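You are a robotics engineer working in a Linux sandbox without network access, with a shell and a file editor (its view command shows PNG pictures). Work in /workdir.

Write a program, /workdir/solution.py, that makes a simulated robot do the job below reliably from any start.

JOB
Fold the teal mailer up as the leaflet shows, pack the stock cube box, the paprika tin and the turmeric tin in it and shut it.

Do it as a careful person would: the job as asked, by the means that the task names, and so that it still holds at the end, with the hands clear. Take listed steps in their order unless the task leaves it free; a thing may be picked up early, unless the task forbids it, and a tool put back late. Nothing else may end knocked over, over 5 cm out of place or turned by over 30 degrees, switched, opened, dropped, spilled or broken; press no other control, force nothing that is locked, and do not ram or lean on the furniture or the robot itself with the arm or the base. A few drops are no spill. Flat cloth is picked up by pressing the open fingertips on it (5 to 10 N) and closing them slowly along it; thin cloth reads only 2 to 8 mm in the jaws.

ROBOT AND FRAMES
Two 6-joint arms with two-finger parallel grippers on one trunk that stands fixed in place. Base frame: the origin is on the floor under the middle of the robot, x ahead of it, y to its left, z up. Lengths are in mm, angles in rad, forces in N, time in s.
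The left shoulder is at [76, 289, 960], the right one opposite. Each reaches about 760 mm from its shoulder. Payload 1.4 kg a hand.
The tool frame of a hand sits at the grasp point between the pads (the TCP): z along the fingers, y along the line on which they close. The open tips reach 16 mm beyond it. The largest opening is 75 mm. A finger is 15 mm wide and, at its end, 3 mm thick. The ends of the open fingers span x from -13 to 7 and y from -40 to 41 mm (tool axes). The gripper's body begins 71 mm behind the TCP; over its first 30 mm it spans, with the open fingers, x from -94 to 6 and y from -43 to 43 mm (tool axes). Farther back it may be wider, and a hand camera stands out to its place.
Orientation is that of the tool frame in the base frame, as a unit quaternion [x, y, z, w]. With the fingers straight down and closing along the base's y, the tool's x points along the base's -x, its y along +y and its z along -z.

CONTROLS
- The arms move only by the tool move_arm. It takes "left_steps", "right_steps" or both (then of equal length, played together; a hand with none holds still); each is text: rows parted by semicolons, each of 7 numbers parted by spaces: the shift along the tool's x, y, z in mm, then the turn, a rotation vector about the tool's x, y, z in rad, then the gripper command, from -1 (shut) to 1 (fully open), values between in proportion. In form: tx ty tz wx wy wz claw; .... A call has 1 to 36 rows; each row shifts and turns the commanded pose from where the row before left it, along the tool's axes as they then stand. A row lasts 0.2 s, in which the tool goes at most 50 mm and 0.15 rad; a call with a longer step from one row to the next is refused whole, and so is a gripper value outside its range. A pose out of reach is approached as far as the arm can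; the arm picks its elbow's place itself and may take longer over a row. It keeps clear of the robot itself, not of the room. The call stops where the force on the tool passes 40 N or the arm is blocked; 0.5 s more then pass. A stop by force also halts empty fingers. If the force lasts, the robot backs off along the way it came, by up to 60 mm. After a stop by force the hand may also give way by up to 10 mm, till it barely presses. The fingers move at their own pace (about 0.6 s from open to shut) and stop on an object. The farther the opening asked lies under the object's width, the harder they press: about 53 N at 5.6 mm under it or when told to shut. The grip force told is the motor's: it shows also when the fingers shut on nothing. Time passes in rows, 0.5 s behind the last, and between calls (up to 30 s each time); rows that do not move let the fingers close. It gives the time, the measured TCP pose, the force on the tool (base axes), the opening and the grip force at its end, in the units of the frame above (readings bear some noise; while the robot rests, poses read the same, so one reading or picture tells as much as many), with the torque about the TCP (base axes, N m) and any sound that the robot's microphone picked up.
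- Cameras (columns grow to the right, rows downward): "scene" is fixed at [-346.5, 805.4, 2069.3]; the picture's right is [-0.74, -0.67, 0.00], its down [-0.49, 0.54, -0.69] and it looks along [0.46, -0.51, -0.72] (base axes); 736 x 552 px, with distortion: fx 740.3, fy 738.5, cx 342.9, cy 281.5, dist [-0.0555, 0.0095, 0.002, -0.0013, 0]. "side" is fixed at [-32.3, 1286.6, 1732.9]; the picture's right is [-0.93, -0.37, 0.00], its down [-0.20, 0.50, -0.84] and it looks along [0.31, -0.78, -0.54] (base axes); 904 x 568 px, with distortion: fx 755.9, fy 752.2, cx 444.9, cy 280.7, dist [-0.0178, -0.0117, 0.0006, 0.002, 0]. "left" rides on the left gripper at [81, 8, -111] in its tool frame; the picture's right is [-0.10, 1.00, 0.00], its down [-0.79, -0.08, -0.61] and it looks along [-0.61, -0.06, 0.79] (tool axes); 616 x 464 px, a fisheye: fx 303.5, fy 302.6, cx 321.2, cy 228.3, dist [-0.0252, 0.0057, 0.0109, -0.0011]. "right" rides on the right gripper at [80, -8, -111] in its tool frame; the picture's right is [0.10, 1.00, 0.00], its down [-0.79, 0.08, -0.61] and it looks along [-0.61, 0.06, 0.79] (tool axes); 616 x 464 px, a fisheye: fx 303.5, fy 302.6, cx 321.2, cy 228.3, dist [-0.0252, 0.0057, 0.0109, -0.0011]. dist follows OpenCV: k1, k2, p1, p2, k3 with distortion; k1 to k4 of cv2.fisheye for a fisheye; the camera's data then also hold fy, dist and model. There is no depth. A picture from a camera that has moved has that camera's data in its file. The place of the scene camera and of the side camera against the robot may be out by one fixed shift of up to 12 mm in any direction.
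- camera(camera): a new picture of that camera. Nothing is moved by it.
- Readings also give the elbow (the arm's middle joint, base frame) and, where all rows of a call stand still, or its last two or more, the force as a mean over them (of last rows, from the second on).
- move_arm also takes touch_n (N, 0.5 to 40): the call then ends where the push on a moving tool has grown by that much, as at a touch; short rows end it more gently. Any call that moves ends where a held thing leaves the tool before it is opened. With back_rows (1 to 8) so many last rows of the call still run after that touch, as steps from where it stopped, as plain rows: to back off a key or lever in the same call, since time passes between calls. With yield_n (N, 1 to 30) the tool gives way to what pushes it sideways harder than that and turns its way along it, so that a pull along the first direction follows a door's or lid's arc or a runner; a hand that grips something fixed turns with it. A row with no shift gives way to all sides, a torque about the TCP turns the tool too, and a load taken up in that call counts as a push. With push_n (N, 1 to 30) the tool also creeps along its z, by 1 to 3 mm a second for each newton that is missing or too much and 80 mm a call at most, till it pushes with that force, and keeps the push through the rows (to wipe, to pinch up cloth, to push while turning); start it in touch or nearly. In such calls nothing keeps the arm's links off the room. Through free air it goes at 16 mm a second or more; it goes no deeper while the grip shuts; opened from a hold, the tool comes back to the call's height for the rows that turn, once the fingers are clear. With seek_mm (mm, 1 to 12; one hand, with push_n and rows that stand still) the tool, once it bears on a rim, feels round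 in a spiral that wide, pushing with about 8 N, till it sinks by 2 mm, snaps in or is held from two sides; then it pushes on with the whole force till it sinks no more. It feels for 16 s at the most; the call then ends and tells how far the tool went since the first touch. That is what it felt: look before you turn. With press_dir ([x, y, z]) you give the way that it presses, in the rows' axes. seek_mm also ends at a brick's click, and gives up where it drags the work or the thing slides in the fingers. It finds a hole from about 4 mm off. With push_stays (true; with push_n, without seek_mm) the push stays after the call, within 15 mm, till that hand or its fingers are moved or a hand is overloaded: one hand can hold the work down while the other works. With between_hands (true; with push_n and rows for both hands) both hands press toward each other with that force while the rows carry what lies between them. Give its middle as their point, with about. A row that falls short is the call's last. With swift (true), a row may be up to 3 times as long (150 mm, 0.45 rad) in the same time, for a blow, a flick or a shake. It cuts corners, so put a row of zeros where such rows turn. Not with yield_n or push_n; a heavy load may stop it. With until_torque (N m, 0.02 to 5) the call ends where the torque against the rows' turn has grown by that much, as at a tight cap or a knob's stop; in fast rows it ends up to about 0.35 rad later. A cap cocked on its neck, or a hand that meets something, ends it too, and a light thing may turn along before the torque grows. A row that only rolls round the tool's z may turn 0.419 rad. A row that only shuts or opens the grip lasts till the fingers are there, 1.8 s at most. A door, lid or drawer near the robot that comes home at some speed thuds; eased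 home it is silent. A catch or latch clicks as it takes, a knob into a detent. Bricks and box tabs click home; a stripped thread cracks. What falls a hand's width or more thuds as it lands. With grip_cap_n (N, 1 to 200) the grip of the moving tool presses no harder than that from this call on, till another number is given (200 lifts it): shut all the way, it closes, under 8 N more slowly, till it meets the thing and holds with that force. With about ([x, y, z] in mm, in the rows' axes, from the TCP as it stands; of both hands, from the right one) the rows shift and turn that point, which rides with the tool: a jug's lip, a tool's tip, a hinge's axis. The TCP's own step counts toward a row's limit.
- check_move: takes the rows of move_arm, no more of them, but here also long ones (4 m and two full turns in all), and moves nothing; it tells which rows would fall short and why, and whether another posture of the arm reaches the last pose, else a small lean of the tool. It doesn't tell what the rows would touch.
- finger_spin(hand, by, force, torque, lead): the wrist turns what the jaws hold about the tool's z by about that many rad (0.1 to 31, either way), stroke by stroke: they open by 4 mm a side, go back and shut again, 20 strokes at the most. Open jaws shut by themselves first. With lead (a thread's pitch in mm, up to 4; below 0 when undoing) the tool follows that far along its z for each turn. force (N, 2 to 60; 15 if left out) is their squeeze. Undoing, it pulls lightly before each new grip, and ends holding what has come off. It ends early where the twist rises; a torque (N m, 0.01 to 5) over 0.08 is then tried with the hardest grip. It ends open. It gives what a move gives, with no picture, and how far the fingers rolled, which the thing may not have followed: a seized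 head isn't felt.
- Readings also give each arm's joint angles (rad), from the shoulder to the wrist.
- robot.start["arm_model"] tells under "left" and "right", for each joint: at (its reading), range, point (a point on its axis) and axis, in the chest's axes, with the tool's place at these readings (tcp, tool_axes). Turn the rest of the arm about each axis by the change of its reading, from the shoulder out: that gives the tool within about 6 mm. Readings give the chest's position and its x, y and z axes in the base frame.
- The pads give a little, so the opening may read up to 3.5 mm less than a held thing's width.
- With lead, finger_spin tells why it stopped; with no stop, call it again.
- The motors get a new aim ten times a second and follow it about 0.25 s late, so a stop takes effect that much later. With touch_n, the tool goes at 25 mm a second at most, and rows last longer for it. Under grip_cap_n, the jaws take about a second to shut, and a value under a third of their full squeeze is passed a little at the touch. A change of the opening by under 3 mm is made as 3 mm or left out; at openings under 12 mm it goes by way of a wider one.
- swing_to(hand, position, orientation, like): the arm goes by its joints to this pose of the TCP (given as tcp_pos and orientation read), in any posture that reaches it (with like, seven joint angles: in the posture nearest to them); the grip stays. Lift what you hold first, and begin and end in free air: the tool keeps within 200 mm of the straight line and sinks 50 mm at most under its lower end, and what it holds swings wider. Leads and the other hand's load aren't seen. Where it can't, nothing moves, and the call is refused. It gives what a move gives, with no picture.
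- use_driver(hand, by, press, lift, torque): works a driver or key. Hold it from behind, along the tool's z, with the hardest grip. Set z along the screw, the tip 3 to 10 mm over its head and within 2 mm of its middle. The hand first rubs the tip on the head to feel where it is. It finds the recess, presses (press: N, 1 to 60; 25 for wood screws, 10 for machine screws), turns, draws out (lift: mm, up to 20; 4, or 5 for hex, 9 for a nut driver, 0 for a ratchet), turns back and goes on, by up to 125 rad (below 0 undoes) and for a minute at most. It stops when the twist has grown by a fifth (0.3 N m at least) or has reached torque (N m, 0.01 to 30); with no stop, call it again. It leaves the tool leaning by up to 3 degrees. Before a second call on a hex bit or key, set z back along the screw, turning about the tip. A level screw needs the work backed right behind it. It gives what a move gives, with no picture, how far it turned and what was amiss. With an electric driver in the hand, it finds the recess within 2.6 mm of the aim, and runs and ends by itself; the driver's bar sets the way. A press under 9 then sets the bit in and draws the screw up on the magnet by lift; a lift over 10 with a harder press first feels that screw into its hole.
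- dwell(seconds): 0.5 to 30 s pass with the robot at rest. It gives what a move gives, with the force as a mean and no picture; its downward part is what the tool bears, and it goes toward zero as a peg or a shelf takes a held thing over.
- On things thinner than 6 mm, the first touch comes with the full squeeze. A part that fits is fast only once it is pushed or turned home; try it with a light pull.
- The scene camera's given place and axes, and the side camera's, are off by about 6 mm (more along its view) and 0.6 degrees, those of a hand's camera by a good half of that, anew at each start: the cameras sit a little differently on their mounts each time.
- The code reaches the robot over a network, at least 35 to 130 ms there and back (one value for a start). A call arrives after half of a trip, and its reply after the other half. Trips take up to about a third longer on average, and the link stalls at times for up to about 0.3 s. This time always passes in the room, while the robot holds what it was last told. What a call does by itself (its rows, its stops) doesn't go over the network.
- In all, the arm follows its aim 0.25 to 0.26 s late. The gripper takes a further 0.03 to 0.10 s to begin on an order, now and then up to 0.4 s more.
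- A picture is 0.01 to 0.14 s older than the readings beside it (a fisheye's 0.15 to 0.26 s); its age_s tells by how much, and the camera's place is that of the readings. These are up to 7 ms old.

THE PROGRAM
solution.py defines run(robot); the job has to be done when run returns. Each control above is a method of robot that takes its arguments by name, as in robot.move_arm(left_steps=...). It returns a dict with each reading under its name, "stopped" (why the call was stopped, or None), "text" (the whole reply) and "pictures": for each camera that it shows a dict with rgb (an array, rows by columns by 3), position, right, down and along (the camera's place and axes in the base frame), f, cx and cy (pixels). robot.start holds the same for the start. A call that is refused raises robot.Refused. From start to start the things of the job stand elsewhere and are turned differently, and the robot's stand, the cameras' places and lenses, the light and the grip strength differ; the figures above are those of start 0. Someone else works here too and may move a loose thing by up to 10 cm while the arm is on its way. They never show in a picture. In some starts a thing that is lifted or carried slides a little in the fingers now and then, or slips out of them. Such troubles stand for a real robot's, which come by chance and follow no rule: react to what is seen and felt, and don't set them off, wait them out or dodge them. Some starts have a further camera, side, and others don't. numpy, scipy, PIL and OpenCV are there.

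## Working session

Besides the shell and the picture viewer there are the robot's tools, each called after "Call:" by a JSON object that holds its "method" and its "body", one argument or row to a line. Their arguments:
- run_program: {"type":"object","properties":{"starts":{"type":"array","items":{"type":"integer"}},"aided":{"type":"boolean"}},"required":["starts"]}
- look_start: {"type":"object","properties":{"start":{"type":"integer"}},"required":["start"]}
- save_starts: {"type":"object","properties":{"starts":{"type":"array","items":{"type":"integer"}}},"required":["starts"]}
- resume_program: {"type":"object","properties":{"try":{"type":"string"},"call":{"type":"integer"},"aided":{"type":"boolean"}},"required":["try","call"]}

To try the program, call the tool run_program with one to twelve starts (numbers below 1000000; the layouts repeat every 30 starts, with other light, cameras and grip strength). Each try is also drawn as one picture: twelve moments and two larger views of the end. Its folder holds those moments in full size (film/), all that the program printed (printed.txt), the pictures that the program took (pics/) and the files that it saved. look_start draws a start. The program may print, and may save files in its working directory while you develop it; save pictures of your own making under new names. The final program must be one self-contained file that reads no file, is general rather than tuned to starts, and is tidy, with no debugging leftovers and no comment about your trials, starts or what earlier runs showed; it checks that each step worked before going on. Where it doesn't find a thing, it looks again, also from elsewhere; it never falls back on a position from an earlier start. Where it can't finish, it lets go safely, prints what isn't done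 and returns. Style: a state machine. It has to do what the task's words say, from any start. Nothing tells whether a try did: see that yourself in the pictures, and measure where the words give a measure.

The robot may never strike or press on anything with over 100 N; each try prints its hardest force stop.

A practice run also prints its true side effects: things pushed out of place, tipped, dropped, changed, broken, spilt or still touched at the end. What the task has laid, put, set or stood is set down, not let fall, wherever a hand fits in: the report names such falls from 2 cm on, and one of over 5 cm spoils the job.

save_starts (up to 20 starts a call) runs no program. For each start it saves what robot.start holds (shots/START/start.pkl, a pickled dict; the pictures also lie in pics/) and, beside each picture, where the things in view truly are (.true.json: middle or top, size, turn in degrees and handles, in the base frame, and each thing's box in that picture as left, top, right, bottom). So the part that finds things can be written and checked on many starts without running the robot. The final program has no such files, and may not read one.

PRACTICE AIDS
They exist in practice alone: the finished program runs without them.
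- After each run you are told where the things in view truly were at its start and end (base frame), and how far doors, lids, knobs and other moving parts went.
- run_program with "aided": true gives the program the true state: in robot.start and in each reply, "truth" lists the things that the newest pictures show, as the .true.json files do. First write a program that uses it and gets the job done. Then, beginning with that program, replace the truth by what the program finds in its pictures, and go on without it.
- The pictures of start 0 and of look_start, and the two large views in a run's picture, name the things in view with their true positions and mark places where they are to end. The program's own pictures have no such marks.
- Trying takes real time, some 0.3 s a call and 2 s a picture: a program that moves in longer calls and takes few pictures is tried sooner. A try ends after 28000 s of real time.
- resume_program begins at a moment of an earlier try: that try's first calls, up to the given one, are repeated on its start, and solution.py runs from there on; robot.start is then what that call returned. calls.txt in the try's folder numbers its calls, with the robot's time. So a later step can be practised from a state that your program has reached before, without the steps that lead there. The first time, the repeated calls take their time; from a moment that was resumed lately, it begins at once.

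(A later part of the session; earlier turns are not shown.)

```bash
cd /workdir; ls; wc -l src/*.py *.py; cat mk.sh pr.sh
```

```text
e.py
g1.py
g2.py
g3.py
guard_data.pkl
guard_fit.pkl
lay.py
lib.py
mk.sh
mont.py
off.py
old
parts.py
pics
pr.sh
rect.py
runs
shots
solution.py
src
start0
summ.py
top.py
x_cal.py
x_dev.py
x_f.py
x_pin2.py
x_pin3.py
x_pinch.py
x_util.py
   175 src/a_geom.py
   122 src/b_cam.py
   178 src/c_arm.py
    69 src/d_flat.py
   122 src/e_model.py
   231 src/f_room.py
   325 src/g_hands.py
   373 src/h_folds.py
    73 src/z_dev.py
     7 e.py
    27 g1.py
    25 g2.py
    32 g3.py
     9 lay.py
  1595 lib.py
    10 mont.py
    50 off.py
    25 parts.py
    11 rect.py
  1582 solution.py
    12 summ.py
    20 top.py
    21 x_cal.py
    29 x_dev.py
    12 x_f.py
    26 x_pin2.py
    23 x_pin3.py
    21 x_pinch.py
     9 x_util.py
  5214 total
#!/bin/bash
# mk.sh exp.py : experiment program = library + aids + experiment
cat src/[a-y]_*.py src/z_dev.py "$@" > solution.py
#!/bin/bash
d=$(ls -d runs/${1:-*}* | tail -1); cut -c1-${W:-175} $d/printed.txt
```

```bash
cd /workdir; cat src/a_*.py src/b_*.py src/c_*.py
```

```text
import re
from functools import cached_property, lru_cache
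from itertools import accumulate, product

import numpy as np
import cv2
from scipy.ndimage import map_coordinates
from scipy.optimize import least_squares
from scipy.spatial import ConvexHull
from scipy.spatial.transform import Rotation


# ---------------------------------------------------------------- geometry

def vec(*values):
    return np.array(values, float)


def unit(v):
    return np.asarray(v, float) / np.linalg.norm(v)


def capped(v, size):
    return v * min(1.0, size / (np.linalg.norm(v) + 1e-9))


def turn(rotvec):
    return cv2.Rodrigues(np.asarray(rotvec, float))[0]


def rotvec(R):
    return Rotation.from_matrix(R).as_rotvec()


def rx(degrees):
    return turn([np.radians(degrees), 0, 0])


def ry(degrees):
    return turn([0, np.radians(degrees), 0])


def rz(degrees):
    return turn([0, 0, np.radians(degrees)])


def pose(R=None, p=(0, 0, 0)):
    T = np.eye(4)
    if R is not None:
        T[:3, :3] = R
    T[:3, 3] = p
    return T


def nudge(x):
    """The pose made of a shift x[:3] and a rotation vector x[3:6]."""
    return pose(turn(x[3:6]), x[:3])


def inverse(T):
    return pose(T[:3, :3].T, -T[:3, :3].T @ T[:3, 3])


def carry(T, points):
    """Points moved by a pose, or by each of a stack of poses."""
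    points = np.asarray(points, float)
    if T.ndim == 2:
        return points @ T[:3, :3].T + T[:3, 3]
    moved = np.atleast_2d(points) @ T[..., :3, :3].swapaxes(-1, -2) + T[..., None, :3, 3]
    return moved[..., 0, :] if points.ndim == 1 else moved


def blend(A, B, t):
    w = rotvec(A[:3, :3].T @ B[:3, :3])
    return pose(A[:3, :3] @ turn(w * t), A[:3, 3] * (1 - t) + B[:3, 3] * t)


def between(A, B, t):
    """The orientation part of the way from one to another."""
    return blend(pose(A), pose(B), float(np.clip(t, 0, 1)))[:3, :3]


def apart(A, B):
    """Distance in mm and angle in rad between two poses."""
    cosine = (np.trace(A[:3, :3].T @ B[:3, :3]) - 1) / 2
    return np.linalg.norm(A[:3, 3] - B[:3, 3]), np.arccos(np.clip(cosine, -1, 1))


def sind(degrees):
    return np.sin(np.radians(degrees))


def cosd(degrees):
    return np.cos(np.radians(degrees))


# ---------------------------------------------------------------- kinematics

SIDE = {'left': 1, 'right': -1}
OTHER = {'left': 'right', 'right': 'left'}
DOWN = np.diag([-1.0, 1.0, -1.0])
TIP = vec(0, 0, 16)
LIMITS = np.array([[-2.583, 3.019], [-1.536, 2.059], [0.42, 3.054],
                   [-1.536, 1.536], [0.035, 3.107], [-2.059, 2.059]])


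class Chain:
    """One arm as built: joint axes with all joints at zero, and both ways of solving it. Poses and joints may come in stacks."""

    def __init__(self, side):
        y = 300.0 * side
        self.side = side
        self.shoulder = vec(60, y, 960)
        self.points = np.array([[60, y, 919], [80, y, 960], [80, y, 1224],
                                [20, y, 1469], [20, y, 1543], [20, y, 1543]])
        self.axes = np.array([[0, 0, -side], [0, 1, 0], [0, 1, 0],
                              [0, 1, 0], [-side, 0, 0], [0, 1, 0]], float)
        self.tool = pose(np.array([[1, 0, 0], [0, 0, -side], [0, side, 0]]),
                         [64, y - 166.3 * side, 1543])
        self.twists = np.zeros((6, 4, 4))
        self.twists[:, :3, :3] = np.cross(np.eye(3), self.axes[:, None])
        self.twists[:, :3, 3] = np.cross(self.points, self.axes)

    def links(self, q):
        """How each link has moved from where it is with all joints at zero."""
        q = np.asarray(q).T[..., None, None]
        twists = self.twists if q.ndim == 3 else self.twists[:, None]
        return np.array(list(accumulate(np.eye(4) + np.sin(q) * twists + (1 - np.cos(q)) * (twists @ twists), np.matmul)))

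    def forward(self, q):
        """The tool's pose, and a point on each joint's axis with its direction."""
        moved = self.links(q)
        R = np.moveaxis(moved, 0, -3)[..., :3, :]
        return (moved[5] @ self.tool, (R[..., :3] @ self.points[..., None])[..., 0] + R[..., 3],
                (R[..., :3] @ self.axes[..., None])[..., 0])

    def solve(self, T):
        """Joint angles for a tool pose; beyond reach the elbow comes out past its limit."""
        (x, y, z, _), upper, lower = T[..., :3, :].T, 264.0, 252.24
        wrist = (T[..., :3, 3] - self.shoulder).T - 44 * x - 166.3 * z
        heading = np.arctan2(wrist[1], wrist[0])
        c, s = np.cos(heading), np.sin(heading)
        lean = np.arccos(np.clip(-self.side * (z[1] * c - z[0] * s), -1, 1))
        pitch = np.arctan2(z[0] * c + z[1] * s, z[2]) % (2 * np.pi)
        r, h = np.hypot(wrist[0], wrist[1]) - 20 - 74 * np.sin(pitch), wrist[2] - 74 * np.cos(pitch)
        cosine = (r * r + h * h - upper ** 2 - lower ** 2) / (2 * upper * lower)
        bend = np.arccos(np.clip(cosine, -1, 1)) + np.minimum(0, 1 - cosine)
        lift = np.arctan2(r, h) - np.arctan2(lower * np.sin(bend), upper + lower * np.cos(bend))
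        elbow = bend + np.arctan2(60, 245)
        level = np.array([c * np.cos(pitch), s * np.cos(pitch), -np.sin(pitch)])
        roll = -self.side * np.arctan2(-(y * level).sum(0), (x * level).sum(0))
        return np.array([-self.side * heading, lift, elbow, pitch - lift - elbow, lean, roll]).T

    def load(self, q):
        """Roughly the torque of the arm's own weight on each joint, in N m."""
        T, points, axes = self.forward(q)
        masses = ((1, (points[1] + points[2]) / 2, 1.2), (2, (points[2] + points[3]) / 2, 0.9),
                  (3, points[4], 0.8), (5, carry(T, (-34, 0, -96)), 0.75))
        torque = np.zeros(6)
        for last, at, kg in masses:
            arm = at - points[:last + 1]
            a = axes[:last + 1]
            torque[:last + 1] += 0.00981 * kg * (a[:, 1] * arm[:, 0] - a[:, 0] * arm[:, 1])
        return torque

    def torques(self, q, push):
        """Joint torques for a force at the fingertips; its fourth entry tells how far off their middle it acts."""
        T, points, axes = self.forward(q)
        tip = carry(T, TIP) + T[..., :3, 1] * push[..., 3:]
        return (np.cross(axes, tip[..., None, :] - points) * push[..., None, :3]).sum(-1) / 1000


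def leeway(q):
    """How far the nearest joint is from its limit, in rad."""
    return np.minimum(q - LIMITS[:, 0], LIMITS[:, 1] - q).min(-1)


# ---------------------------------------------------------------- cameras

MOUNTS = {'left': nudge(vec(80.4, 7.8, -111.1, -0.497, -0.547, 1.601)),
          'right': nudge(vec(80.3, -8.0, -111.0, -0.534, -0.484, 1.415))}


class View:
    """A picture with its lens and the pose of its camera."""

    def __init__(self, picture):
        self.rgb = np.asarray(picture['rgb'])
        self.focal = vec(picture['f'], picture.get('fy', picture['f']))
        self.centre = vec(picture['cx'], picture['cy'])
        self.dist = np.r_[picture.get('dist', []), np.zeros(5)][:5]
        self.fisheye = picture.get('model') == 'fisheye'
        u, _, vt = np.linalg.svd(np.array([picture[k] for k in ('right', 'down', 'along')], float).T)
        self.pose = pose(u @ vt, picture['position'])
        self.size = self.rgb.shape[1::-1]
        colour = self.rgb.astype(np.float32)
        red, green, blue = colour.transpose(2, 0, 1)
        self.light = colour.mean(2)
        self.teal = (np.minimum(green, 1.15 * blue) - red) / (self.light + 10)

    def lens(self, X):
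        """Pixels of points given in the camera's own axes."""
        d = self.dist
        if self.fisheye:
            r = np.hypot(X[..., 0], X[..., 1]) + 1e-9
            angle = np.minimum(np.arctan2(r, X[..., 2]), 1.9)
            s = angle * angle
            flat = X[..., :2] * (angle * (1 + s * (d[0] + s * (d[1] + s * (d[2] + s * d[3])))) / r)[..., None]
        else:
            depth = np.maximum(X[..., 2], 1.0)
            a, b = X[..., 0] / depth, X[..., 1] / depth
            s = np.minimum(a * a + b * b, 2.0)
            k = 1 + s * (d[0] + s * (d[1] + s * d[4]))
            flat = np.stack([a * k + 2 * d[2] * a * b + d[3] * (s + 2 * a * a),
                             b * k + 2 * d[3] * a * b + d[2] * (s + 2 * b * b)], -1)
        return flat * self.focal + self.centre

    def project(self, points, camera=None):
        camera = self.pose if camera is None else camera
        return self.lens((np.asarray(points, float) - camera[:3, 3]) @ camera[:3, :3])

    def rays(self, pixels):
        """Directions of pixels, in the camera's own axes."""
        pixels = np.asarray(pixels, float).reshape(-1, 2)
        flat = (pixels - self.centre) / self.focal
        guess = flat.copy()
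        for _ in range(8):
            r = np.linalg.norm(guess, axis=1, keepdims=True) + 1e-9
            if self.fisheye:
                X = np.c_[guess / r * np.sin(r), np.cos(r)]
            else:
                X = np.c_[guess, np.ones(len(guess))] / np.sqrt(1 + r * r)
            guess += flat - (self.lens(X) - self.centre) / self.focal
        return X

    def on_plane(self, pixels, height):
        rays = self.rays(pixels) @ self.pose[:3, :3].T
        return self.pose[:3, 3] + rays * ((height - self.pose[2, 3]) / rays[:, 2:])


def sample(image, pixels, outside=0.0):
    return map_coordinates(image, [pixels[..., 1], pixels[..., 0]], order=1, cval=outside)


def across(view, points, along, camera):
    """Pixels of points on edges, and the edges' unit normals in the picture."""
    pixels = view.project(points, camera)
    tangent = view.project(points + along, camera) - pixels
    normal = np.c_[-tangent[:, 1], tangent[:, 0]]
    return pixels, normal / (np.linalg.norm(normal, axis=1, keepdims=True) + 1e-9)


def find_steps(image, pixels, normals, reach):
    """Along each normal the strongest rise of the image: offset, height, and the values either side."""
    offsets = np.arange(-reach - 1.5, reach + 1.6, 0.25)
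    line = sample(image, pixels[:, None] + offsets[None, :, None] * normals[:, None])
    rise = line[:, 12:] - line[:, :-12]
    best = rise.argmax(1)
    rows = np.arange(len(best))
    window = line[rows[:, None], best[:, None] + np.arange(13)]
    height = rise[rows, best] * (best > 0) * (best < rise.shape[1] - 1)
    share = np.clip((window - window[:, :1]) / np.maximum(height, 1e-6)[:, None], 0, 1)
    where = offsets[best] + 0.25 * (12.5 - share.sum(1))
    return where, height, window[:, 0], window[:, -1]


FINGER_EDGES = (((-6.2, 37.5, 14.6), (-32.1, 37.5, -21.4), 14, -1),
                ((3.9, 37.5, 14.6), (-3.8, 37.5, 14.6), 5, -1),
                ((5.6, 41.3, 13.0), (5.6, 44.4, -4.4), 14, 1),
                ((5.6, 38.2, 14.6), (5.6, 39.5, 14.6), 3, 0))


def find_mount(view, nominal):
    """How a hand camera sits on its tool, from the outline of the open fingertips."""
    points, along, outward = [], [], []
    for side in (-1, 1):
        for a, b, count, facing in FINGER_EDGES:
            a, b = vec(*a) * (1, side, 1), vec(*b) * (1, side, 1)
            points += list(a + np.linspace(0.05, 0.95, count)[:, None] * (b - a))
            along += [unit(b - a)] * count
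            outward += [facing * side] * count
    points, along, outward = np.array(points), np.array(along), np.array(outward)
    x, green = np.zeros(6), view.rgb[..., 1].astype(np.float32)
    for reach in (14, 7, 3, 2):
        pixels, normals = across(view, points, along, nominal @ nudge(x))
        normals *= np.where(outward != 0, np.sign(normals[:, 0] * outward), -np.sign(normals[:, 1]))[:, None]
        where, height, dark, _ = find_steps(np.log(green + 30), pixels, normals, reach)
        if reach < 4:
            where = find_steps(green, pixels, normals, reach)[0]
        good = (height > 0.25) & (dark < np.log(140))
        seen = pixels + where[:, None] * normals

        def misfit(x):
            off = ((view.project(points, nominal @ nudge(x)) - seen) * normals).sum(1)
            return np.r_[off * good / 0.4, x[:3] / 3, x[3:] / 0.005]
        x = least_squares(misfit, x, loss='soft_l1').x
    return x if good.mean() > 0.6 else None


# ---------------------------------------------------------------- arms

FRICTION = np.radians([0.22, 0.72, 0.42, 0.30, 0.38, 0.32])
STIFFNESS = vec(80, 80, 80, 40, 15, 15)
FLEX = np.radians([0.04, 0.04, 0.04, 0.3, 0.6, 0.6])
ERROR_SIZE = np.r_[np.radians([1.0, 1.5, 1.5, 3, 3, 5]), [4, 4, 4], np.radians([0.5, 0.5, 0.5]),
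                   np.radians([0.01, 0.1, 0.2, 0.4, 0.4, 0.1]), np.radians([0.08] * 6)]


class Trouble(Exception):
    """A step did not work out."""


class Arm:
    """One arm with its calibration. Poses are true poses; joint angles are the motors' readings."""

    def __init__(self, hand, reading):
        self.hand = hand
        self.chain = Chain(SIDE[hand])
        self.errors = np.zeros(len(ERROR_SIZE))
        self.mount = MOUNTS[hand]
        self.note(reading)
        self.rebase()
        self.claw = float(np.clip(self.width / 37.5 - 1, -1, 1))

    def note(self, reading):
        self.read = pose(Rotation.from_quat(reading[self.hand + '_orientation']).as_matrix(),
                         reading[self.hand + '_tcp_pos'])
        self.q = np.delete(reading[self.hand + '_joint angles'], 2)
        self.width = reading[self.hand + '_gripper_width']
        self.force = vec(*reading[self.hand + '_ft_force'])

    def rebase(self):
        """Take the place where the arm stands for its command."""
        self.sent, self.aim = self.read, self.q.copy()
        self.lead, self.push, self.torque = np.zeros(6), np.zeros(4), np.zeros(6)

    def strain(self):
        """On which side of its play each joint lies, from -1 to 1."""
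        return np.clip((self.chain.solve(self.sent) - self.q - self.torque / STIFFNESS) / (0.5 * FRICTION), -1, 1)

    def stand(self, errors):
        return pose(p=self.chain.shoulder) @ nudge(errors[6:12]) @ pose(p=-self.chain.shoulder)

    def true_pose(self, q, strain, errors=None, load=None):
        e = self.errors if errors is None else errors
        load = self.chain.load(q) if load is None else load
        return self.stand(e) @ self.chain.forward(q + e[:6] + e[12:18] * load + e[18:] * strain)[0]

    def joints_for(self, T, sag=True):
        e = self.errors
        q = self.chain.solve(inverse(self.stand(e)) @ T) - e[:6]
        return q - e[12:18] * self.chain.load(q) if sag else q

    @property
    def now(self):
        return self.true_pose(self.q - FLEX * self.torque, self.strain())

    @property
    def meant(self):
        return self.true_pose(self.aim, np.zeros(6))

    def order(self, q, push):
        """The pose to command so that the joints come to q while the fingertips push with a force."""
        self.lead = np.clip(self.lead + (q - self.aim) / np.radians(0.12), -1, 1)
        self.aim, self.push = q, push
        self.torque = self.chain.torques(q, push)
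        return self.chain.forward(q + (FRICTION - self.errors[18:]) * self.lead + self.torque * (1 / STIFFNESS + FLEX))[0]


class Step:
    """A waypoint: a tool pose, the force that the fingertips exert there, and the opening in mm."""

    def __init__(self, T, push=(0, 0, 0), width=None, offset=0.0, speed=None):
        self.T, self.push, self.width, self.speed = T, vec(*push, offset), width, speed

    def changed(self, shift=0.0, force=0.0):
        return Step(pose(self.T[:3, :3], self.T[:3, 3] + shift), self.push[:3] + force, self.width, self.push[3], self.speed)

    def towards(self, other, t):
        push = self.push + t * (other.push - self.push)
        return Step(blend(self.T, other.T, t), push[:3], self.width + t * (other.width - self.width), push[3], other.speed)

    def tip(self, T=None):
        return carry(self.T if T is None else T, TIP + (0, self.push[3], 0))


class Body:
    """Both arms, moved along paths of true poses."""

    def __init__(self, robot):
        self.robot = robot
        self.reading = robot.start
        self.arms = {hand: Arm(hand, robot.start) for hand in SIDE}
        self.sounds, self.clicks = [], 0

    def __getitem__(self, hand):
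        return self.arms[hand]

    def hear(self, reading):
        self.reading = reading
        for arm in self.arms.values():
            arm.note(reading)
        heard = [line for line in reading['text'].split('\n') if 'heard' in line]
        self.sounds += heard
        self.clicks += ' '.join(heard).count('click')

    def dwell(self, seconds):
        self.hear(self.robot.dwell(seconds=seconds))

    def play(self, rows, **options):
        """Play rows of (joints, push, claw) for one hand or both. Something slipping from the fingers does not end them."""
        orders = [{hand: (arm.order(*rows[hand][i][:2]), rows[hand][i][2]) if hand in rows else (arm.sent, arm.claw)
                   for hand, arm in self.arms.items()} for i in range(len(next(iter(rows.values()))))]
        slips = 0
        while orders:
            text, left_after = {hand: [] for hand in SIDE}, []
            while len(left_after) < 36 and (not left_after or left_after[-1]):
                rest = left_after[-1] if left_after else orders
                gaps = [apart(self[hand].sent, T) for hand, (T, _) in rest[0].items()]
                parts = int(max(max(mm / 48, rad / 0.145) for mm, rad in gaps)) + 1
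                for hand, (T, claw) in rest[0].items():
                    arm, T = self[hand], blend(self[hand].sent, T, 1 / parts)
                    D = inverse(arm.sent) @ T
                    text[hand].append(' '.join(f'{v:.5f}' for v in (*D[:3, 3], *rotvec(D[:3, :3]), claw)))
                    arm.sent, arm.claw = T, claw
                left_after.append(rest[parts == 1:])
            self.hear(self.robot.move_arm(**{hand + '_steps': ';'.join(text[hand]) for hand in SIDE}, **options))
            short = [line for line in self.reading['text'].split('\n') if 'out of reach' in line]
            stop = short[0] if short else self.reading['stopped']
            slipped = re.search(r'row (\d+).*left the tool', stop or '')
            if slipped and slips < 5:
                slips, orders = slips + 1, ([orders] + left_after)[int(slipped[1]) - 1]
                for arm in self.arms.values():
                    arm.sent = arm.read
            elif stop:
                for arm in self.arms.values():
                    arm.rebase()
                raise Trouble(stop)
            else:
                orders = left_after[-1]

    def move(self, paths, speed=90, spin=0.6, by_joints=False, **options):
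        """Take hands through lists of waypoints, in step with each other."""
        paths = {hand: [s if isinstance(s, Step) else Step(s) for s in (p if isinstance(p, list) else [p])]
                 for hand, p in paths.items()}
        rows = {hand: [] for hand in paths}
        last = {hand: (self[hand].meant, self[hand].aim, self[hand].push, self[hand].claw) for hand in paths}
        for i in range(max(map(len, paths.values()))):
            goals = {hand: path[min(i, len(path) - 1)] for hand, path in paths.items()}
            count = 1
            for hand, goal in goals.items():
                mm, rad = apart(last[hand][0], goal.T)
                newton = np.linalg.norm((goal.push - last[hand][2])[:3])
                pace = goal.speed or speed
                count = max(count, int(np.ceil(max((mm + newton) / pace, rad / spin, newton / 15) / 0.2)) + 3 * by_joints)
            for hand, goal in goals.items():
                T, q, push, claw = last[hand]
                end = self[hand].joints_for(goal.T)
                shut = claw if goal.width is None else float(np.clip(goal.width / 37.5 - 1, -1, 1))
                for t in np.arange(1, count + 1) / count:
                    joints = q + (end - q) * t * t * (3 - 2 * t) if by_joints else self[hand].joints_for(blend(T, goal.T, t))
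                    if leeway(joints) < min(0.0, leeway(q)):
                        raise Trouble(f'the {hand} hand cannot reach {np.round(goal.T[:3, 3])}')
                    rows[hand].append((joints, push + (goal.push - push) * t, claw + (shut - claw) * t))
                last[hand] = (goal.T, end, goal.push, shut)
        self.play(rows, **options)

    def look(self, camera):
        view = View(self.robot.camera(camera=camera)['pictures'][camera])
        view.name = camera
        if camera in SIDE:
            arm = self[camera]
            view.q, view.strain, view.width = arm.q.copy(), arm.strain(), arm.width
            view.pose = arm.now @ arm.mount
        return view
```

```bash
cd /workdir; cat src/d_*.py src/e_*.py src/f_*.py
```

```text
HALF_OUTLINE = [(-117, 10), (-117, 95), (-114.5, 95), (-112, 127), (-99, 150), (-66, 150), (-64, 148), (-64, 97),
                (-60, 97), (-60, 157), (-56, 157), (-53, 219), (53, 219), (56, 157), (60, 157), (60, 97), (64, 97),
                (64, 148), (66, 150), (99, 150), (112, 127), (114.5, 95), (117, 95), (117, 88), (121, 88),
                (125, 101), (135, 114), (150, 126), (167, 136), (207, 136), (224, 88), (232, 88), (232, 83), (265, 83), (277, 77), (283, 63)]
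OUTLINE = np.array(HALF_OUTLINE + [(u, -v) for u, v in HALF_OUTLINE[::-1]], float)
CARD = 2.5
TABLE = 740.0


def outline_points():
    points, along = [], []
    for a, b in zip(OUTLINE[:-1], OUTLINE[1:]):
        length = np.linalg.norm(b - a)
        slit = max(abs(abs(a[0]) - 62), abs(abs(b[0]) - 62)) < 3
        if length > 22 and not slit:
            t = np.arange(3, length - 2, 4)[:, None] / length
            points += list(a + t * (b - a))
            along += [(b - a) / length] * len(t)
    count = len(points)
    return np.c_[points, np.full(count, CARD)], np.c_[along, np.zeros(count)]


def camera_over_blank(view, camera, reaches=(30, 18, 9, 4, 2, 2)):
    """Refine a camera's pose in the flat blank's frame. Gives the pose, its weight and the count of edge points."""
    points, along = outline_points()
    x = np.zeros(6)
    for reach in reaches:
        guess = camera @ nudge(x)
        pixels, normals = across(view, points, along, guess)
        inward = view.project(points - np.cross((0, 0, 1), along), guess) - pixels
        normals *= np.sign((inward * normals).sum(1))[:, None]
        where, height, _, _ = find_steps(view.teal, pixels, normals, reach)
        seen = pixels + where[:, None] * normals
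        good = (height > 0.12) & (sample(view.light, seen - 3 * normals) > 0.9 * sample(view.light, seen + 3 * normals))
        if good.sum() < 30:
            return camera, None, 0

        def misfit(x):
            off = ((view.project(points[good], camera @ nudge(x)) - seen[good]) * normals[good]).sum(1)
            return np.r_[off, x[:3] / 30, x[3:] / 0.2]
        fit = least_squares(misfit, x, loss='cauchy', f_scale=max(0.6, reach / 5))
        x = fit.x
    spread = np.linalg.inv(fit.jac.T @ fit.jac) * 0.5 ** 2 + np.diag([0.3 ** 2] * 3 + [0.002 ** 2] * 3)
    return camera @ nudge(x), np.linalg.cholesky(np.linalg.inv(spread)).T, int((abs(fit.fun[:-6]) < 0.8).sum())


def frame_of(place):
    return pose(rz(place[2]), (place[0], place[1], TABLE))


def calibrate(body, shots, place):
    """Fit both arms' errors and the blank's place to pictures of the flat blank."""
    size = len(ERROR_SIZE)
    loads = [body[view.name].chain.load(view.q) for view, _, _ in shots]

    def misfit(x):
        blank, out = frame_of(place + x[:3]), [x[3:], x[:3] / 100]
        for (view, camera, weight), load in zip(shots, loads):
            arm = body[view.name]
            errors = (x[3:3 + size] if view.name == 'left' else x[3 + size:]) * ERROR_SIZE
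            D = inverse(blank @ camera) @ arm.true_pose(view.q, view.strain, errors, load) @ arm.mount
            out.append(weight @ np.r_[D[:3, 3], cv2.Rodrigues(D[:3, :3])[0].ravel()])
        return np.concatenate(out)
    fit = least_squares(misfit, np.zeros(3 + 2 * size), loss='soft_l1', f_scale=2.0, max_nfev=25)
    body['left'].errors = fit.x[3:3 + size] * ERROR_SIZE
    body['right'].errors = fit.x[3 + size:] * ERROR_SIZE
    return place + fit.x[:3], np.sqrt(np.mean(fit.fun[3 + 2 * size:] ** 2))


# ---------------------------------------------------------------- the mailer

def mirror(points):
    return [(u, -v) for u, v in points[::-1]]


def cut_panels():
    """Name: parent, hinge and outline of each panel in the flat blank (u to the lid, v to the left)."""
    panels = {}

    def add(name, parent, origin, heading, outline):
        panels[name] = (parent, pose(rz(heading), (*origin, 1.5)), np.array(outline, float))

    for name, parent, u, half in (
            ('floor', None, 0, [(-59, 98.2), (59, 98.2)]),
            ('front', 'floor', -59, [(-107, 3), (-110, 7), (-117, 10), (-117, 95), (-59, 95)]),
            ('back', 'floor', 59, [(59, 95), (117, 95)]),
            ('lid', 'back', 117, [(117, 88), (231.5, 88)]),
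            ('flap', 'lid', 231.5, [(231.5, 83), (265, 83), (277, 77), (283, 63)])):
        add(name, parent, (u, 0), 180 * (u < 0), half + mirror(half))
    ear = [(64, 95), (64, 148), (66, 150), (99, 150), (112, 127), (114.5, 95)]
    for name, parent, v, outline in (
            ('front ear', 'front', 95, [(-u, v) for u, v in ear[::-1]]),
            ('back ear', 'back', 95, ear),
            ('outer', 'floor', 98.2, [(-60, 98.2), (-60, 156.3), (60, 156.3), (60, 98.2)]),
            ('top', 'outer', 156.3, [(-57, 156.3), (-56, 163.2), (56, 163.2), (57, 156.3)]),
            ('inner', 'top', 163.2, [(-56, 163.2), (-53, 219), (53, 219), (56, 163.2)]),
            ('wing', 'lid', 87, [(121, 87), (125, 101), (135, 114), (150, 126), (167, 136), (207, 136), (224, 87)])):
        for hand, s in SIDE.items():
            add(f'{hand} {name}', parent if parent in panels else f'{hand} {parent}', (0, s * v), 90 * s,
                outline if s > 0 else mirror(outline))
    return panels


PANELS = cut_panels()


@lru_cache(4096)
def creased(name, angle):
    """How a panel is moved against its parent when their crease is folded by an angle."""
    hinge = PANELS[name][1]
    return hinge @ pose(ry(-angle)) @ inverse(hinge)


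def rim(outline, spacing):
    """Points round an outline, with the direction of the edge at each."""
    points, along = [], []
    for a, b in zip(outline, np.roll(outline, -1, 0)):
        count = int(np.ceil(np.linalg.norm(b - a) / spacing))
        points += list(a + np.arange(count)[:, None] / count * (b - a))
        along += [unit(b - a)] * count
    return np.array(points), np.array(along)


def cover(outline, height):
    """Points on an outline and spread over its inside."""
    low, high = outline.min(0), outline.max(0)
    grid = [(u, v) for u in np.arange(low[0] + 9, high[0], 13) for v in np.arange(low[1] + 9, high[1], 13)
            if cv2.pointPolygonTest(outline.astype(np.float32), (float(u), float(v)), True) > 4]
    points = np.vstack([rim(outline, 6)[0], np.reshape(grid, (-1, 2))])
    return np.c_[points, np.full(len(points), height)]


COVERS = {name: cover(panel[2], 1.5) for name, panel in PANELS.items()}


class Mailer:
    """Where the mailer is (x, y, yaw in degrees) and how far each panel is folded."""

    def __init__(self, place, angles=None, yielding=(), raised=np.eye(4)):
        self.place, self.yielding, self.raised = vec(*place), yielding, raised
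        self.angles = dict(angles or dict.fromkeys(PANELS, 0.0))
        self.frame = frame_of(self.place) @ raised
        self.folds, self.variants, self.berth = {None: self.frame}, {}, None

    def variant(self, place, changes, yielding, raised):
        key = (tuple(place), tuple(changes.items()), yielding, raised.tobytes())
        if key not in self.variants:
            self.variants[key] = Mailer(place, {**self.angles, **changes}, yielding, raised)
        return self.variants[key]

    def bent(self, changes, yielding=()):
        """The same mailer with other angles; yielding panels are ones that a finger may push aside."""
        return self.variant(self.place, changes, yielding, self.raised)

    def moved(self, place, lift=0.0):
        return self.variant(place, {}, self.yielding, pose(p=(0, 0, lift)))

    def tipped(self, name, angle):
        """The same mailer tipped up about a crease of its floor, with the panel beyond it left on the table."""
        hinge = PANELS[name][1]
        return self.variant(self.place, {name: angle}, (), hinge @ pose(ry(angle)) @ inverse(hinge))

    def fold(self, name):
        """The pose that takes a panel from the flat blank to where it is in the room."""
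        if name not in self.folds:
            self.folds[name] = self.fold(PANELS[name][0]) @ creased(name, self.angles[name])
        return self.folds[name]

    def spot(self, name, u, v, w=0.0):
        """A point of a panel: w is 0 on its outer face and 3 on its inner face."""
        return carry(self.fold(name), (u, v, w))

    def inward(self, name):
        return self.fold(name)[:3, 2]

    def way(self, u, v, w):
        return self.frame[:3, :3] @ vec(u, v, w)

    def holds(self, point):
        u, v, w = carry(inverse(self.frame), point)
        return abs(u) < 52 and abs(v) < 85 and w < 55

    @cached_property
    def cloud(self):
        return np.vstack([carry(self.fold(name), COVERS[name]) for name in PANELS if name not in self.yielding])

    @cached_property
    def tall(self):
        return self.cloud[::3][self.cloud[::3, 2] > TABLE + 45]


# ---------------------------------------------------------------- keeping clear

def block(xs, ys, zs):
    return list(product(xs, ys, zs))


def faces(corners):
    return np.unique(ConvexHull(corners).equations.round(4), axis=0)


FINGERTIP = np.array(block((-5, 6), (0, 3), (16,)), float)
FINGER = np.vstack([FINGERTIP, block((-33, 6), (0, 10), (-21,)), block((-75, 6), (0, 26), (-62,)), block((-75, 6), (0, 26), (-71,))])
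PALM = np.array(block((-94, -60, -27, 6), (-43, 0, 43), (-56, -101)), float)
CAMERA = np.array(block((74, 102), (-20, 0, 20), (-95, -138)) + block((0,), (-8, 8), (-117, -130)), float)
SOLIDS = [faces(FINGER), faces(PALM), faces(CAMERA)]
FINGER_SKIN = np.vstack([FINGER[k:k + 4] + t * (FINGER[k + 4:k + 8] - FINGER[k:k + 4]) for k in (0, 4) for t in (0.25, 0.5, 0.75, 1)])
FINGER_BALLS = np.array([(4, 1, 18, 5), (5, 10, -21, 5), (-33, 10, -17, 5), (-4, 27, -62, 5),
                         (-62, 17, -47, 6), (-93, 18, -58, 5)], float)
HAND_BALLS = np.array([(x, s * y, z, r) for s in (-1, 1) for x, y, z, r in
                       ((1, 38, -80, 4), (-93, 32, -79, 7), (-40, 42, -89, 6), (-22, 12, -86, 26), (-66, 12, -86, 26))]
                      + [(90, 0, -126, 18), (86, 0, -102, 9), (48, 0, -123, 9), (17, 0, -124, 8),
                         (-45, 0, -122, 32), (-45, 0, -157, 32)], float)
WRIST_BALLS = np.array([(17, 7, 1538, 41), (-46, 1, 1541, 36), (13, 0, 1482, 47)], float)
FOREARM_BALLS = np.array([(15, -6, 1467, 44), (31, -3, 1422, 28), (28, 0, 1390, 30), (28, 0, 1360, 31),
                          (33, -10, 1310, 34), (38, -30, 1266, 40)], float)
UPPER_BALLS = np.array([(80, 0, 960, 48), (78, 0, 1011, 48), (80, 4, 1075, 48), (86, 4, 1132, 47), (75, 28, 1237, 88)], float)
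RADII = np.concatenate([b[:, 3] for b in (UPPER_BALLS, FINGER_BALLS, FINGER_BALLS, HAND_BALLS, WRIST_BALLS, FOREARM_BALLS)])
TRUNK_FRONT, TRUNK_HIGH = 161.0, 867.0
CLEARANCE = vec(2, 8, 14, 16, 18, 18, 14, 8)
EXCUSED, REGAINED = vec(0.5, 0.5, 0.5, 0.1, 0.05, 0.05, 0.5, 0.5), vec(30, 30, 30, 40, 50, 50, 30, 30)


def on_hand(T, width, finger, body):
    """Points of both fingers and of the hand's body, for a stack of poses and openings."""
    local = np.vstack([finger, finger * (1, -1, 1), body])
    side = np.r_[np.ones(len(finger)), -np.ones(len(finger)), np.zeros(len(body))]
    return carry(T, local) + (width[:, None] * side / 2)[..., None] * T[:, None, :3, 1]


def balls(chain, q, width):
    """Centres of the balls that stand for an arm and its hand, for a stack of joint angles and openings."""
    moved = chain.links(q)
    upper, wrist, forearm = (carry(moved[link], (part[:, :3] + (0, 300, 0)) * (1, chain.side, 1))
                             for link, part in ((1, UPPER_BALLS), (3, WRIST_BALLS), (2, FOREARM_BALLS)))
    return np.concatenate([upper, on_hand(moved[5] @ chain.tool, width, FINGER_BALLS[:, :3], HAND_BALLS[:, :3]), wrist, forearm], 1)


def distances(a, b):
    squares = (a * a).sum(-1)[..., None] + (b * b).sum(-1)[..., None, :] - 2 * a @ b.swapaxes(-1, -2)
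    return np.sqrt(np.maximum(squares, 0))


def gap_between(a, b):
    return (distances(a, b) - RADII[:, None] - RADII).min((-1, -2))


def gap_to_points(T, width, points, ease):
    """The hand's distance from points; near the fingertips, which are meant to touch, it counts as more."""
    P = T[:3, :3].T @ (points - T[:3, 3]).T
    P = P[:, (np.abs(P[1]) < 85) & (np.abs(P[0]) < 125) & (P[2] < 40) & (P[2] > -165)]
    if not P.size:
        return 25.0
    Q = np.array([P[0], np.abs(P[1]) - width / 2, P[2]])
    gaps = [(F[:, :3] @ X + F[:, 3:]).max(0) for X, F in zip((Q, P, P), SOLIDS)]
    gaps[0] += np.maximum(0, ease * (1 - np.sqrt(Q[0] ** 2 + Q[1] ** 2 + (Q[2] - TIP[2]) ** 2) / 32))
    return min(g.min() for g in gaps)


def outside(a, b):
    """Signed distance from a square corner, given the distances from its two sides."""
    return np.hypot(np.maximum(a, 0), np.maximum(b, 0)) + np.minimum(np.maximum(a, b), 0)


def gap_to_trunk(centres):
    return (outside(centres[..., 0] - TRUNK_FRONT, centres[..., 2] - TRUNK_HIGH) - RADII).min(-1) - 4


class Blocked(Trouble):
    """A hand finds no way to a place."""


class Thing:
    """An upright prism: the pose of its middle, its half sizes, and a radius by which its outline is rounded out."""

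    def __init__(self, T, half, radius=0.0):
        self.T, self.half, self.radius = T, vec(*half), radius

    def at(self, T):
        return Thing(T, self.half, self.radius)

    def gap(self, points):
        d = np.abs((points - self.T[:3, 3]) @ self.T[:3, :3]) - self.half
        return outside(outside(d[..., 0], d[..., 1]) - self.radius, d[..., 2])


class Room:
    """What the arms have to keep clear of: the leaflet beyond far, the table from its edge on, and the things on it."""

    def __init__(self, body):
        self.body = body
        self.edge, self.far = 0.0, 900.0
        self.things = []

    def gaps(self, hand, T, q, width, mailers, ease):
        """For a stack of poses the margins in mm (joint limits, trunk, leaflet, table, mailer, things), and the arm's balls."""
        centres = balls(self.body[hand].chain, q, width)
        card = [min(gap_to_points(T[k], width[k], m.cloud, ease) - 1.5, (distances(centres[k, -11:], m.tall) - RADII[-11:, None]).min(initial=25))
                for k, m in enumerate(mailers)]
        skin = on_hand(T, width, np.vstack([FINGERTIP, FINGER_SKIN]), np.vstack([PALM, CAMERA]))
        things = np.min([thing.gap(skin).min(1) for thing in self.things] + [np.full(len(T), 25.0)], 0)
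        leaflet = (self.far + 0.4 * (centres[..., 2] - TABLE) - centres[..., 0] - RADII).min(1) + 5
        table = on_hand(T, width, FINGER[4:], np.vstack([PALM, CAMERA]))[..., 2].min(1) - TABLE
        return np.c_[120 * leeway(q), gap_to_trunk(centres), leaflet, table, card, things], centres

    def ordered(self, hand, steps):
        """The arm's balls at the poses that are commanded for steps, which is what the robot's own guard goes by."""
        arm = self.body[hand]
        q = arm.joints_for(np.array([step.T for step in steps]), False)
        q = q + arm.chain.torques(q, np.array([step.push for step in steps])) * (1 / STIFFNESS + FLEX)
        return balls(arm.chain, q, np.array([step.width for step in steps]))

    def standing(self, hand):
        """The balls of an arm at rest: where it is, and where it is commanded to be."""
        arm = self.body[hand]
        return balls(arm.chain, np.array([arm.aim, arm.chain.solve(arm.sent)]), np.full(2, arm.width))

    def berth(self, mailer):
        """How well the mailer lies: on the table, and clear of the leaflet and of the things that are not in it."""
        if mailer.berth is None:
            points = mailer.cloud[::2]
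            mailer.berth = min([mailer.place[0] - self.edge - 20, self.far + 8 - points[:, 0].max()] +
                               [thing.gap(points).min() for thing in self.things if not mailer.holds(thing.T[:3, 3])])
        return mailer.berth

    def margins(self, moments):
        """A row of margins for each moment, which is a mailer and the steps that one hand or both are at."""
        out, both, arms = np.full((len(moments), 16), 25.0), [len(steps) == 2 for _, steps in moments], []
        for column, hand in zip((0, 7), SIDE):
            rows = [k for k, (_, steps) in enumerate(moments) if hand in steps]
            if rows:
                steps = [moments[k][1][hand] for k in rows]
                T, width = np.array([step.T for step in steps]), np.array([step.width for step in steps])
                gaps, centres = self.gaps(hand, T, self.body[hand].joints_for(T, False), width, [moments[k][0] for k in rows], 20.0)
                orders, tips = self.ordered(hand, steps), carry(T, TIP)
                gaps[:, 1] = np.minimum(gaps[:, 1], gap_to_trunk(orders))
                pressing = (np.array([step.push[2] for step in steps]) < -4) & (tips[:, 2] < TABLE + 15)
                out[rows, column:column + 7] = np.c_[gaps, np.where(pressing, tips[:, 0] - self.edge - 4, 25)]
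                arms.append(np.array([centres, orders])[:, np.take(both, rows)])
        if any(both):
            out[both, 14] = gap_between(*arms).min(0) - 8
        out[:, 15] = [self.berth(mailer) for mailer, _ in moments]
        return out

    def best(self, build, free, first=None, rounds=8):
        """Choose free values, given as (usual, spread), so that the moments built from them keep clear.
        Gives a cost, the least margin and the values."""
        usual, spread = np.array(list(free.values()), float).T

        def tried(x):
            margins = self.margins(list(build(dict(zip(free, usual + spread * x)))))
            tight = np.maximum(0, 14 - margins.ravel()) / 7
            return np.r_[x * np.sqrt(0.25 + x * x / 4), tight * (0.25 + 0.5 * tight) * (4 / (3 + len(margins))) ** 0.5], margins.min()
        x, damping = ([(first or {}).get(key, value[0]) for key, value in free.items()] - usual) / spread, 0.3
        misfit, margin = tried(x)
        for _ in range(rounds):
            if misfit @ misfit < 0.3:
                break
            slopes = np.array([tried(x + dx)[0] - misfit for dx in np.eye(len(x)) * 0.04]) / 0.04
            before = misfit @ misfit
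            for _ in range(5):
                trial = x - capped(np.linalg.solve(slopes @ slopes.T + damping * np.eye(len(x)), slopes @ misfit), 1.5)
                found = tried(trial)
                if found[0] @ found[0] < before:
                    x, (misfit, margin), damping = trial, found, damping / 2.5
                    break
                damping *= 5
            if misfit @ misfit > 0.96 * before:
                break
        return misfit @ misfit, margin, dict(zip(free, usual + spread * x))

    def route(self, hand, goal, width, mailer):
        """Poses by which a hand gets to a goal, moving by its joints: trees grow from both ends till they meet."""
        arm, other, rng = self.body[hand], self.standing(OTHER[hand]), np.random.default_rng(0)
        ends = np.array([arm.aim, arm.joints_for(goal)])
        sag = [end - arm.joints_for(arm.true_pose(end, np.zeros(6)), False) for end in ends]

        def placed(q):
            return arm.true_pose(q, np.zeros(6))

        def margins(q):
            T, found = arm.stand(arm.errors) @ arm.chain.forward(q + arm.errors[:6] - np.mean(sag, 0))[0], []
            for opening in {round(width / 4) * 4, round(arm.width / 4) * 4}:
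                gaps, centres = self.gaps(hand, T, q, np.full(len(q), opening), [mailer] * len(q), 0.0)
                found.append(np.c_[gaps, gap_between(centres[:, None], other) - 6])
            return np.min(found, 0)
        at_ends = margins(ends) - 2

        def reach(a, b):
            count = 1 + int(np.abs(b - a).max() / 0.05)
            for first in range(0, count, 12):
                q = a + (b - a) * np.arange(first + 1, min(first + 12, count) + 1)[:, None] / count
                eased = [least + REGAINED * np.maximum(0, np.abs(q - end).max(1)[:, None] - EXCUSED) for end, least in zip(ends, at_ends)]
                blocked = (margins(q) < np.minimum(CLEARANCE, np.minimum(*eased))).any(1)
                if blocked.any():
                    return (first + blocked.argmax()) / count
            return 1.0
        trees, path = ([[ends[0]]], [[ends[1]]]), list(ends) if reach(*ends) == 1 else None
        for attempt in range(0 if path else 900):
            k = attempt % 2
            branch = trees[k][int(len(trees[k]) * rng.random() ** 0.6)]
            T = placed(branch[-1])
            R = between(T[:3, :3], placed(ends[1 - k])[:3, :3], rng.uniform(-0.5, 0.6))
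            q = arm.joints_for(pose(R, T[:3, 3] + rng.normal(size=3) * 70 + (0, 40 * SIDE[hand], 40)))
            if len(branch) == 1 and attempt % 6 < 4:
                q = arm.joints_for(pose(T[:3, :3], T[:3, 3] + rng.normal(size=3) * 15 + rng.random(2) @ [-90 * T[:3, 2], (0, 0, 90)]))
            q = branch[-1] + reach(branch[-1], q) * (q - branch[-1])
            if np.abs(q - branch[-1]).max() > 0.08:
                trees[k].append(branch + [q])
                near = min(trees[1 - k], key=lambda way: np.linalg.norm(way[-1] - q))
                if reach(q, near[-1]) == 1:
                    path = (branch + [q] + near[::-1])[::1 - 2 * k]
                    break
        if path is None:
            raise Blocked(f'no clear way for the {hand} hand')
        vias, i = [], 0
        while i < len(path) - 1:
            i = next(n for n in range(len(path) - 1, i, -1) if n == i + 1 or reach(path[i], path[n]) == 1)
            vias.append(placed(path[i]))
        return vias[:-1] + [goal]
```

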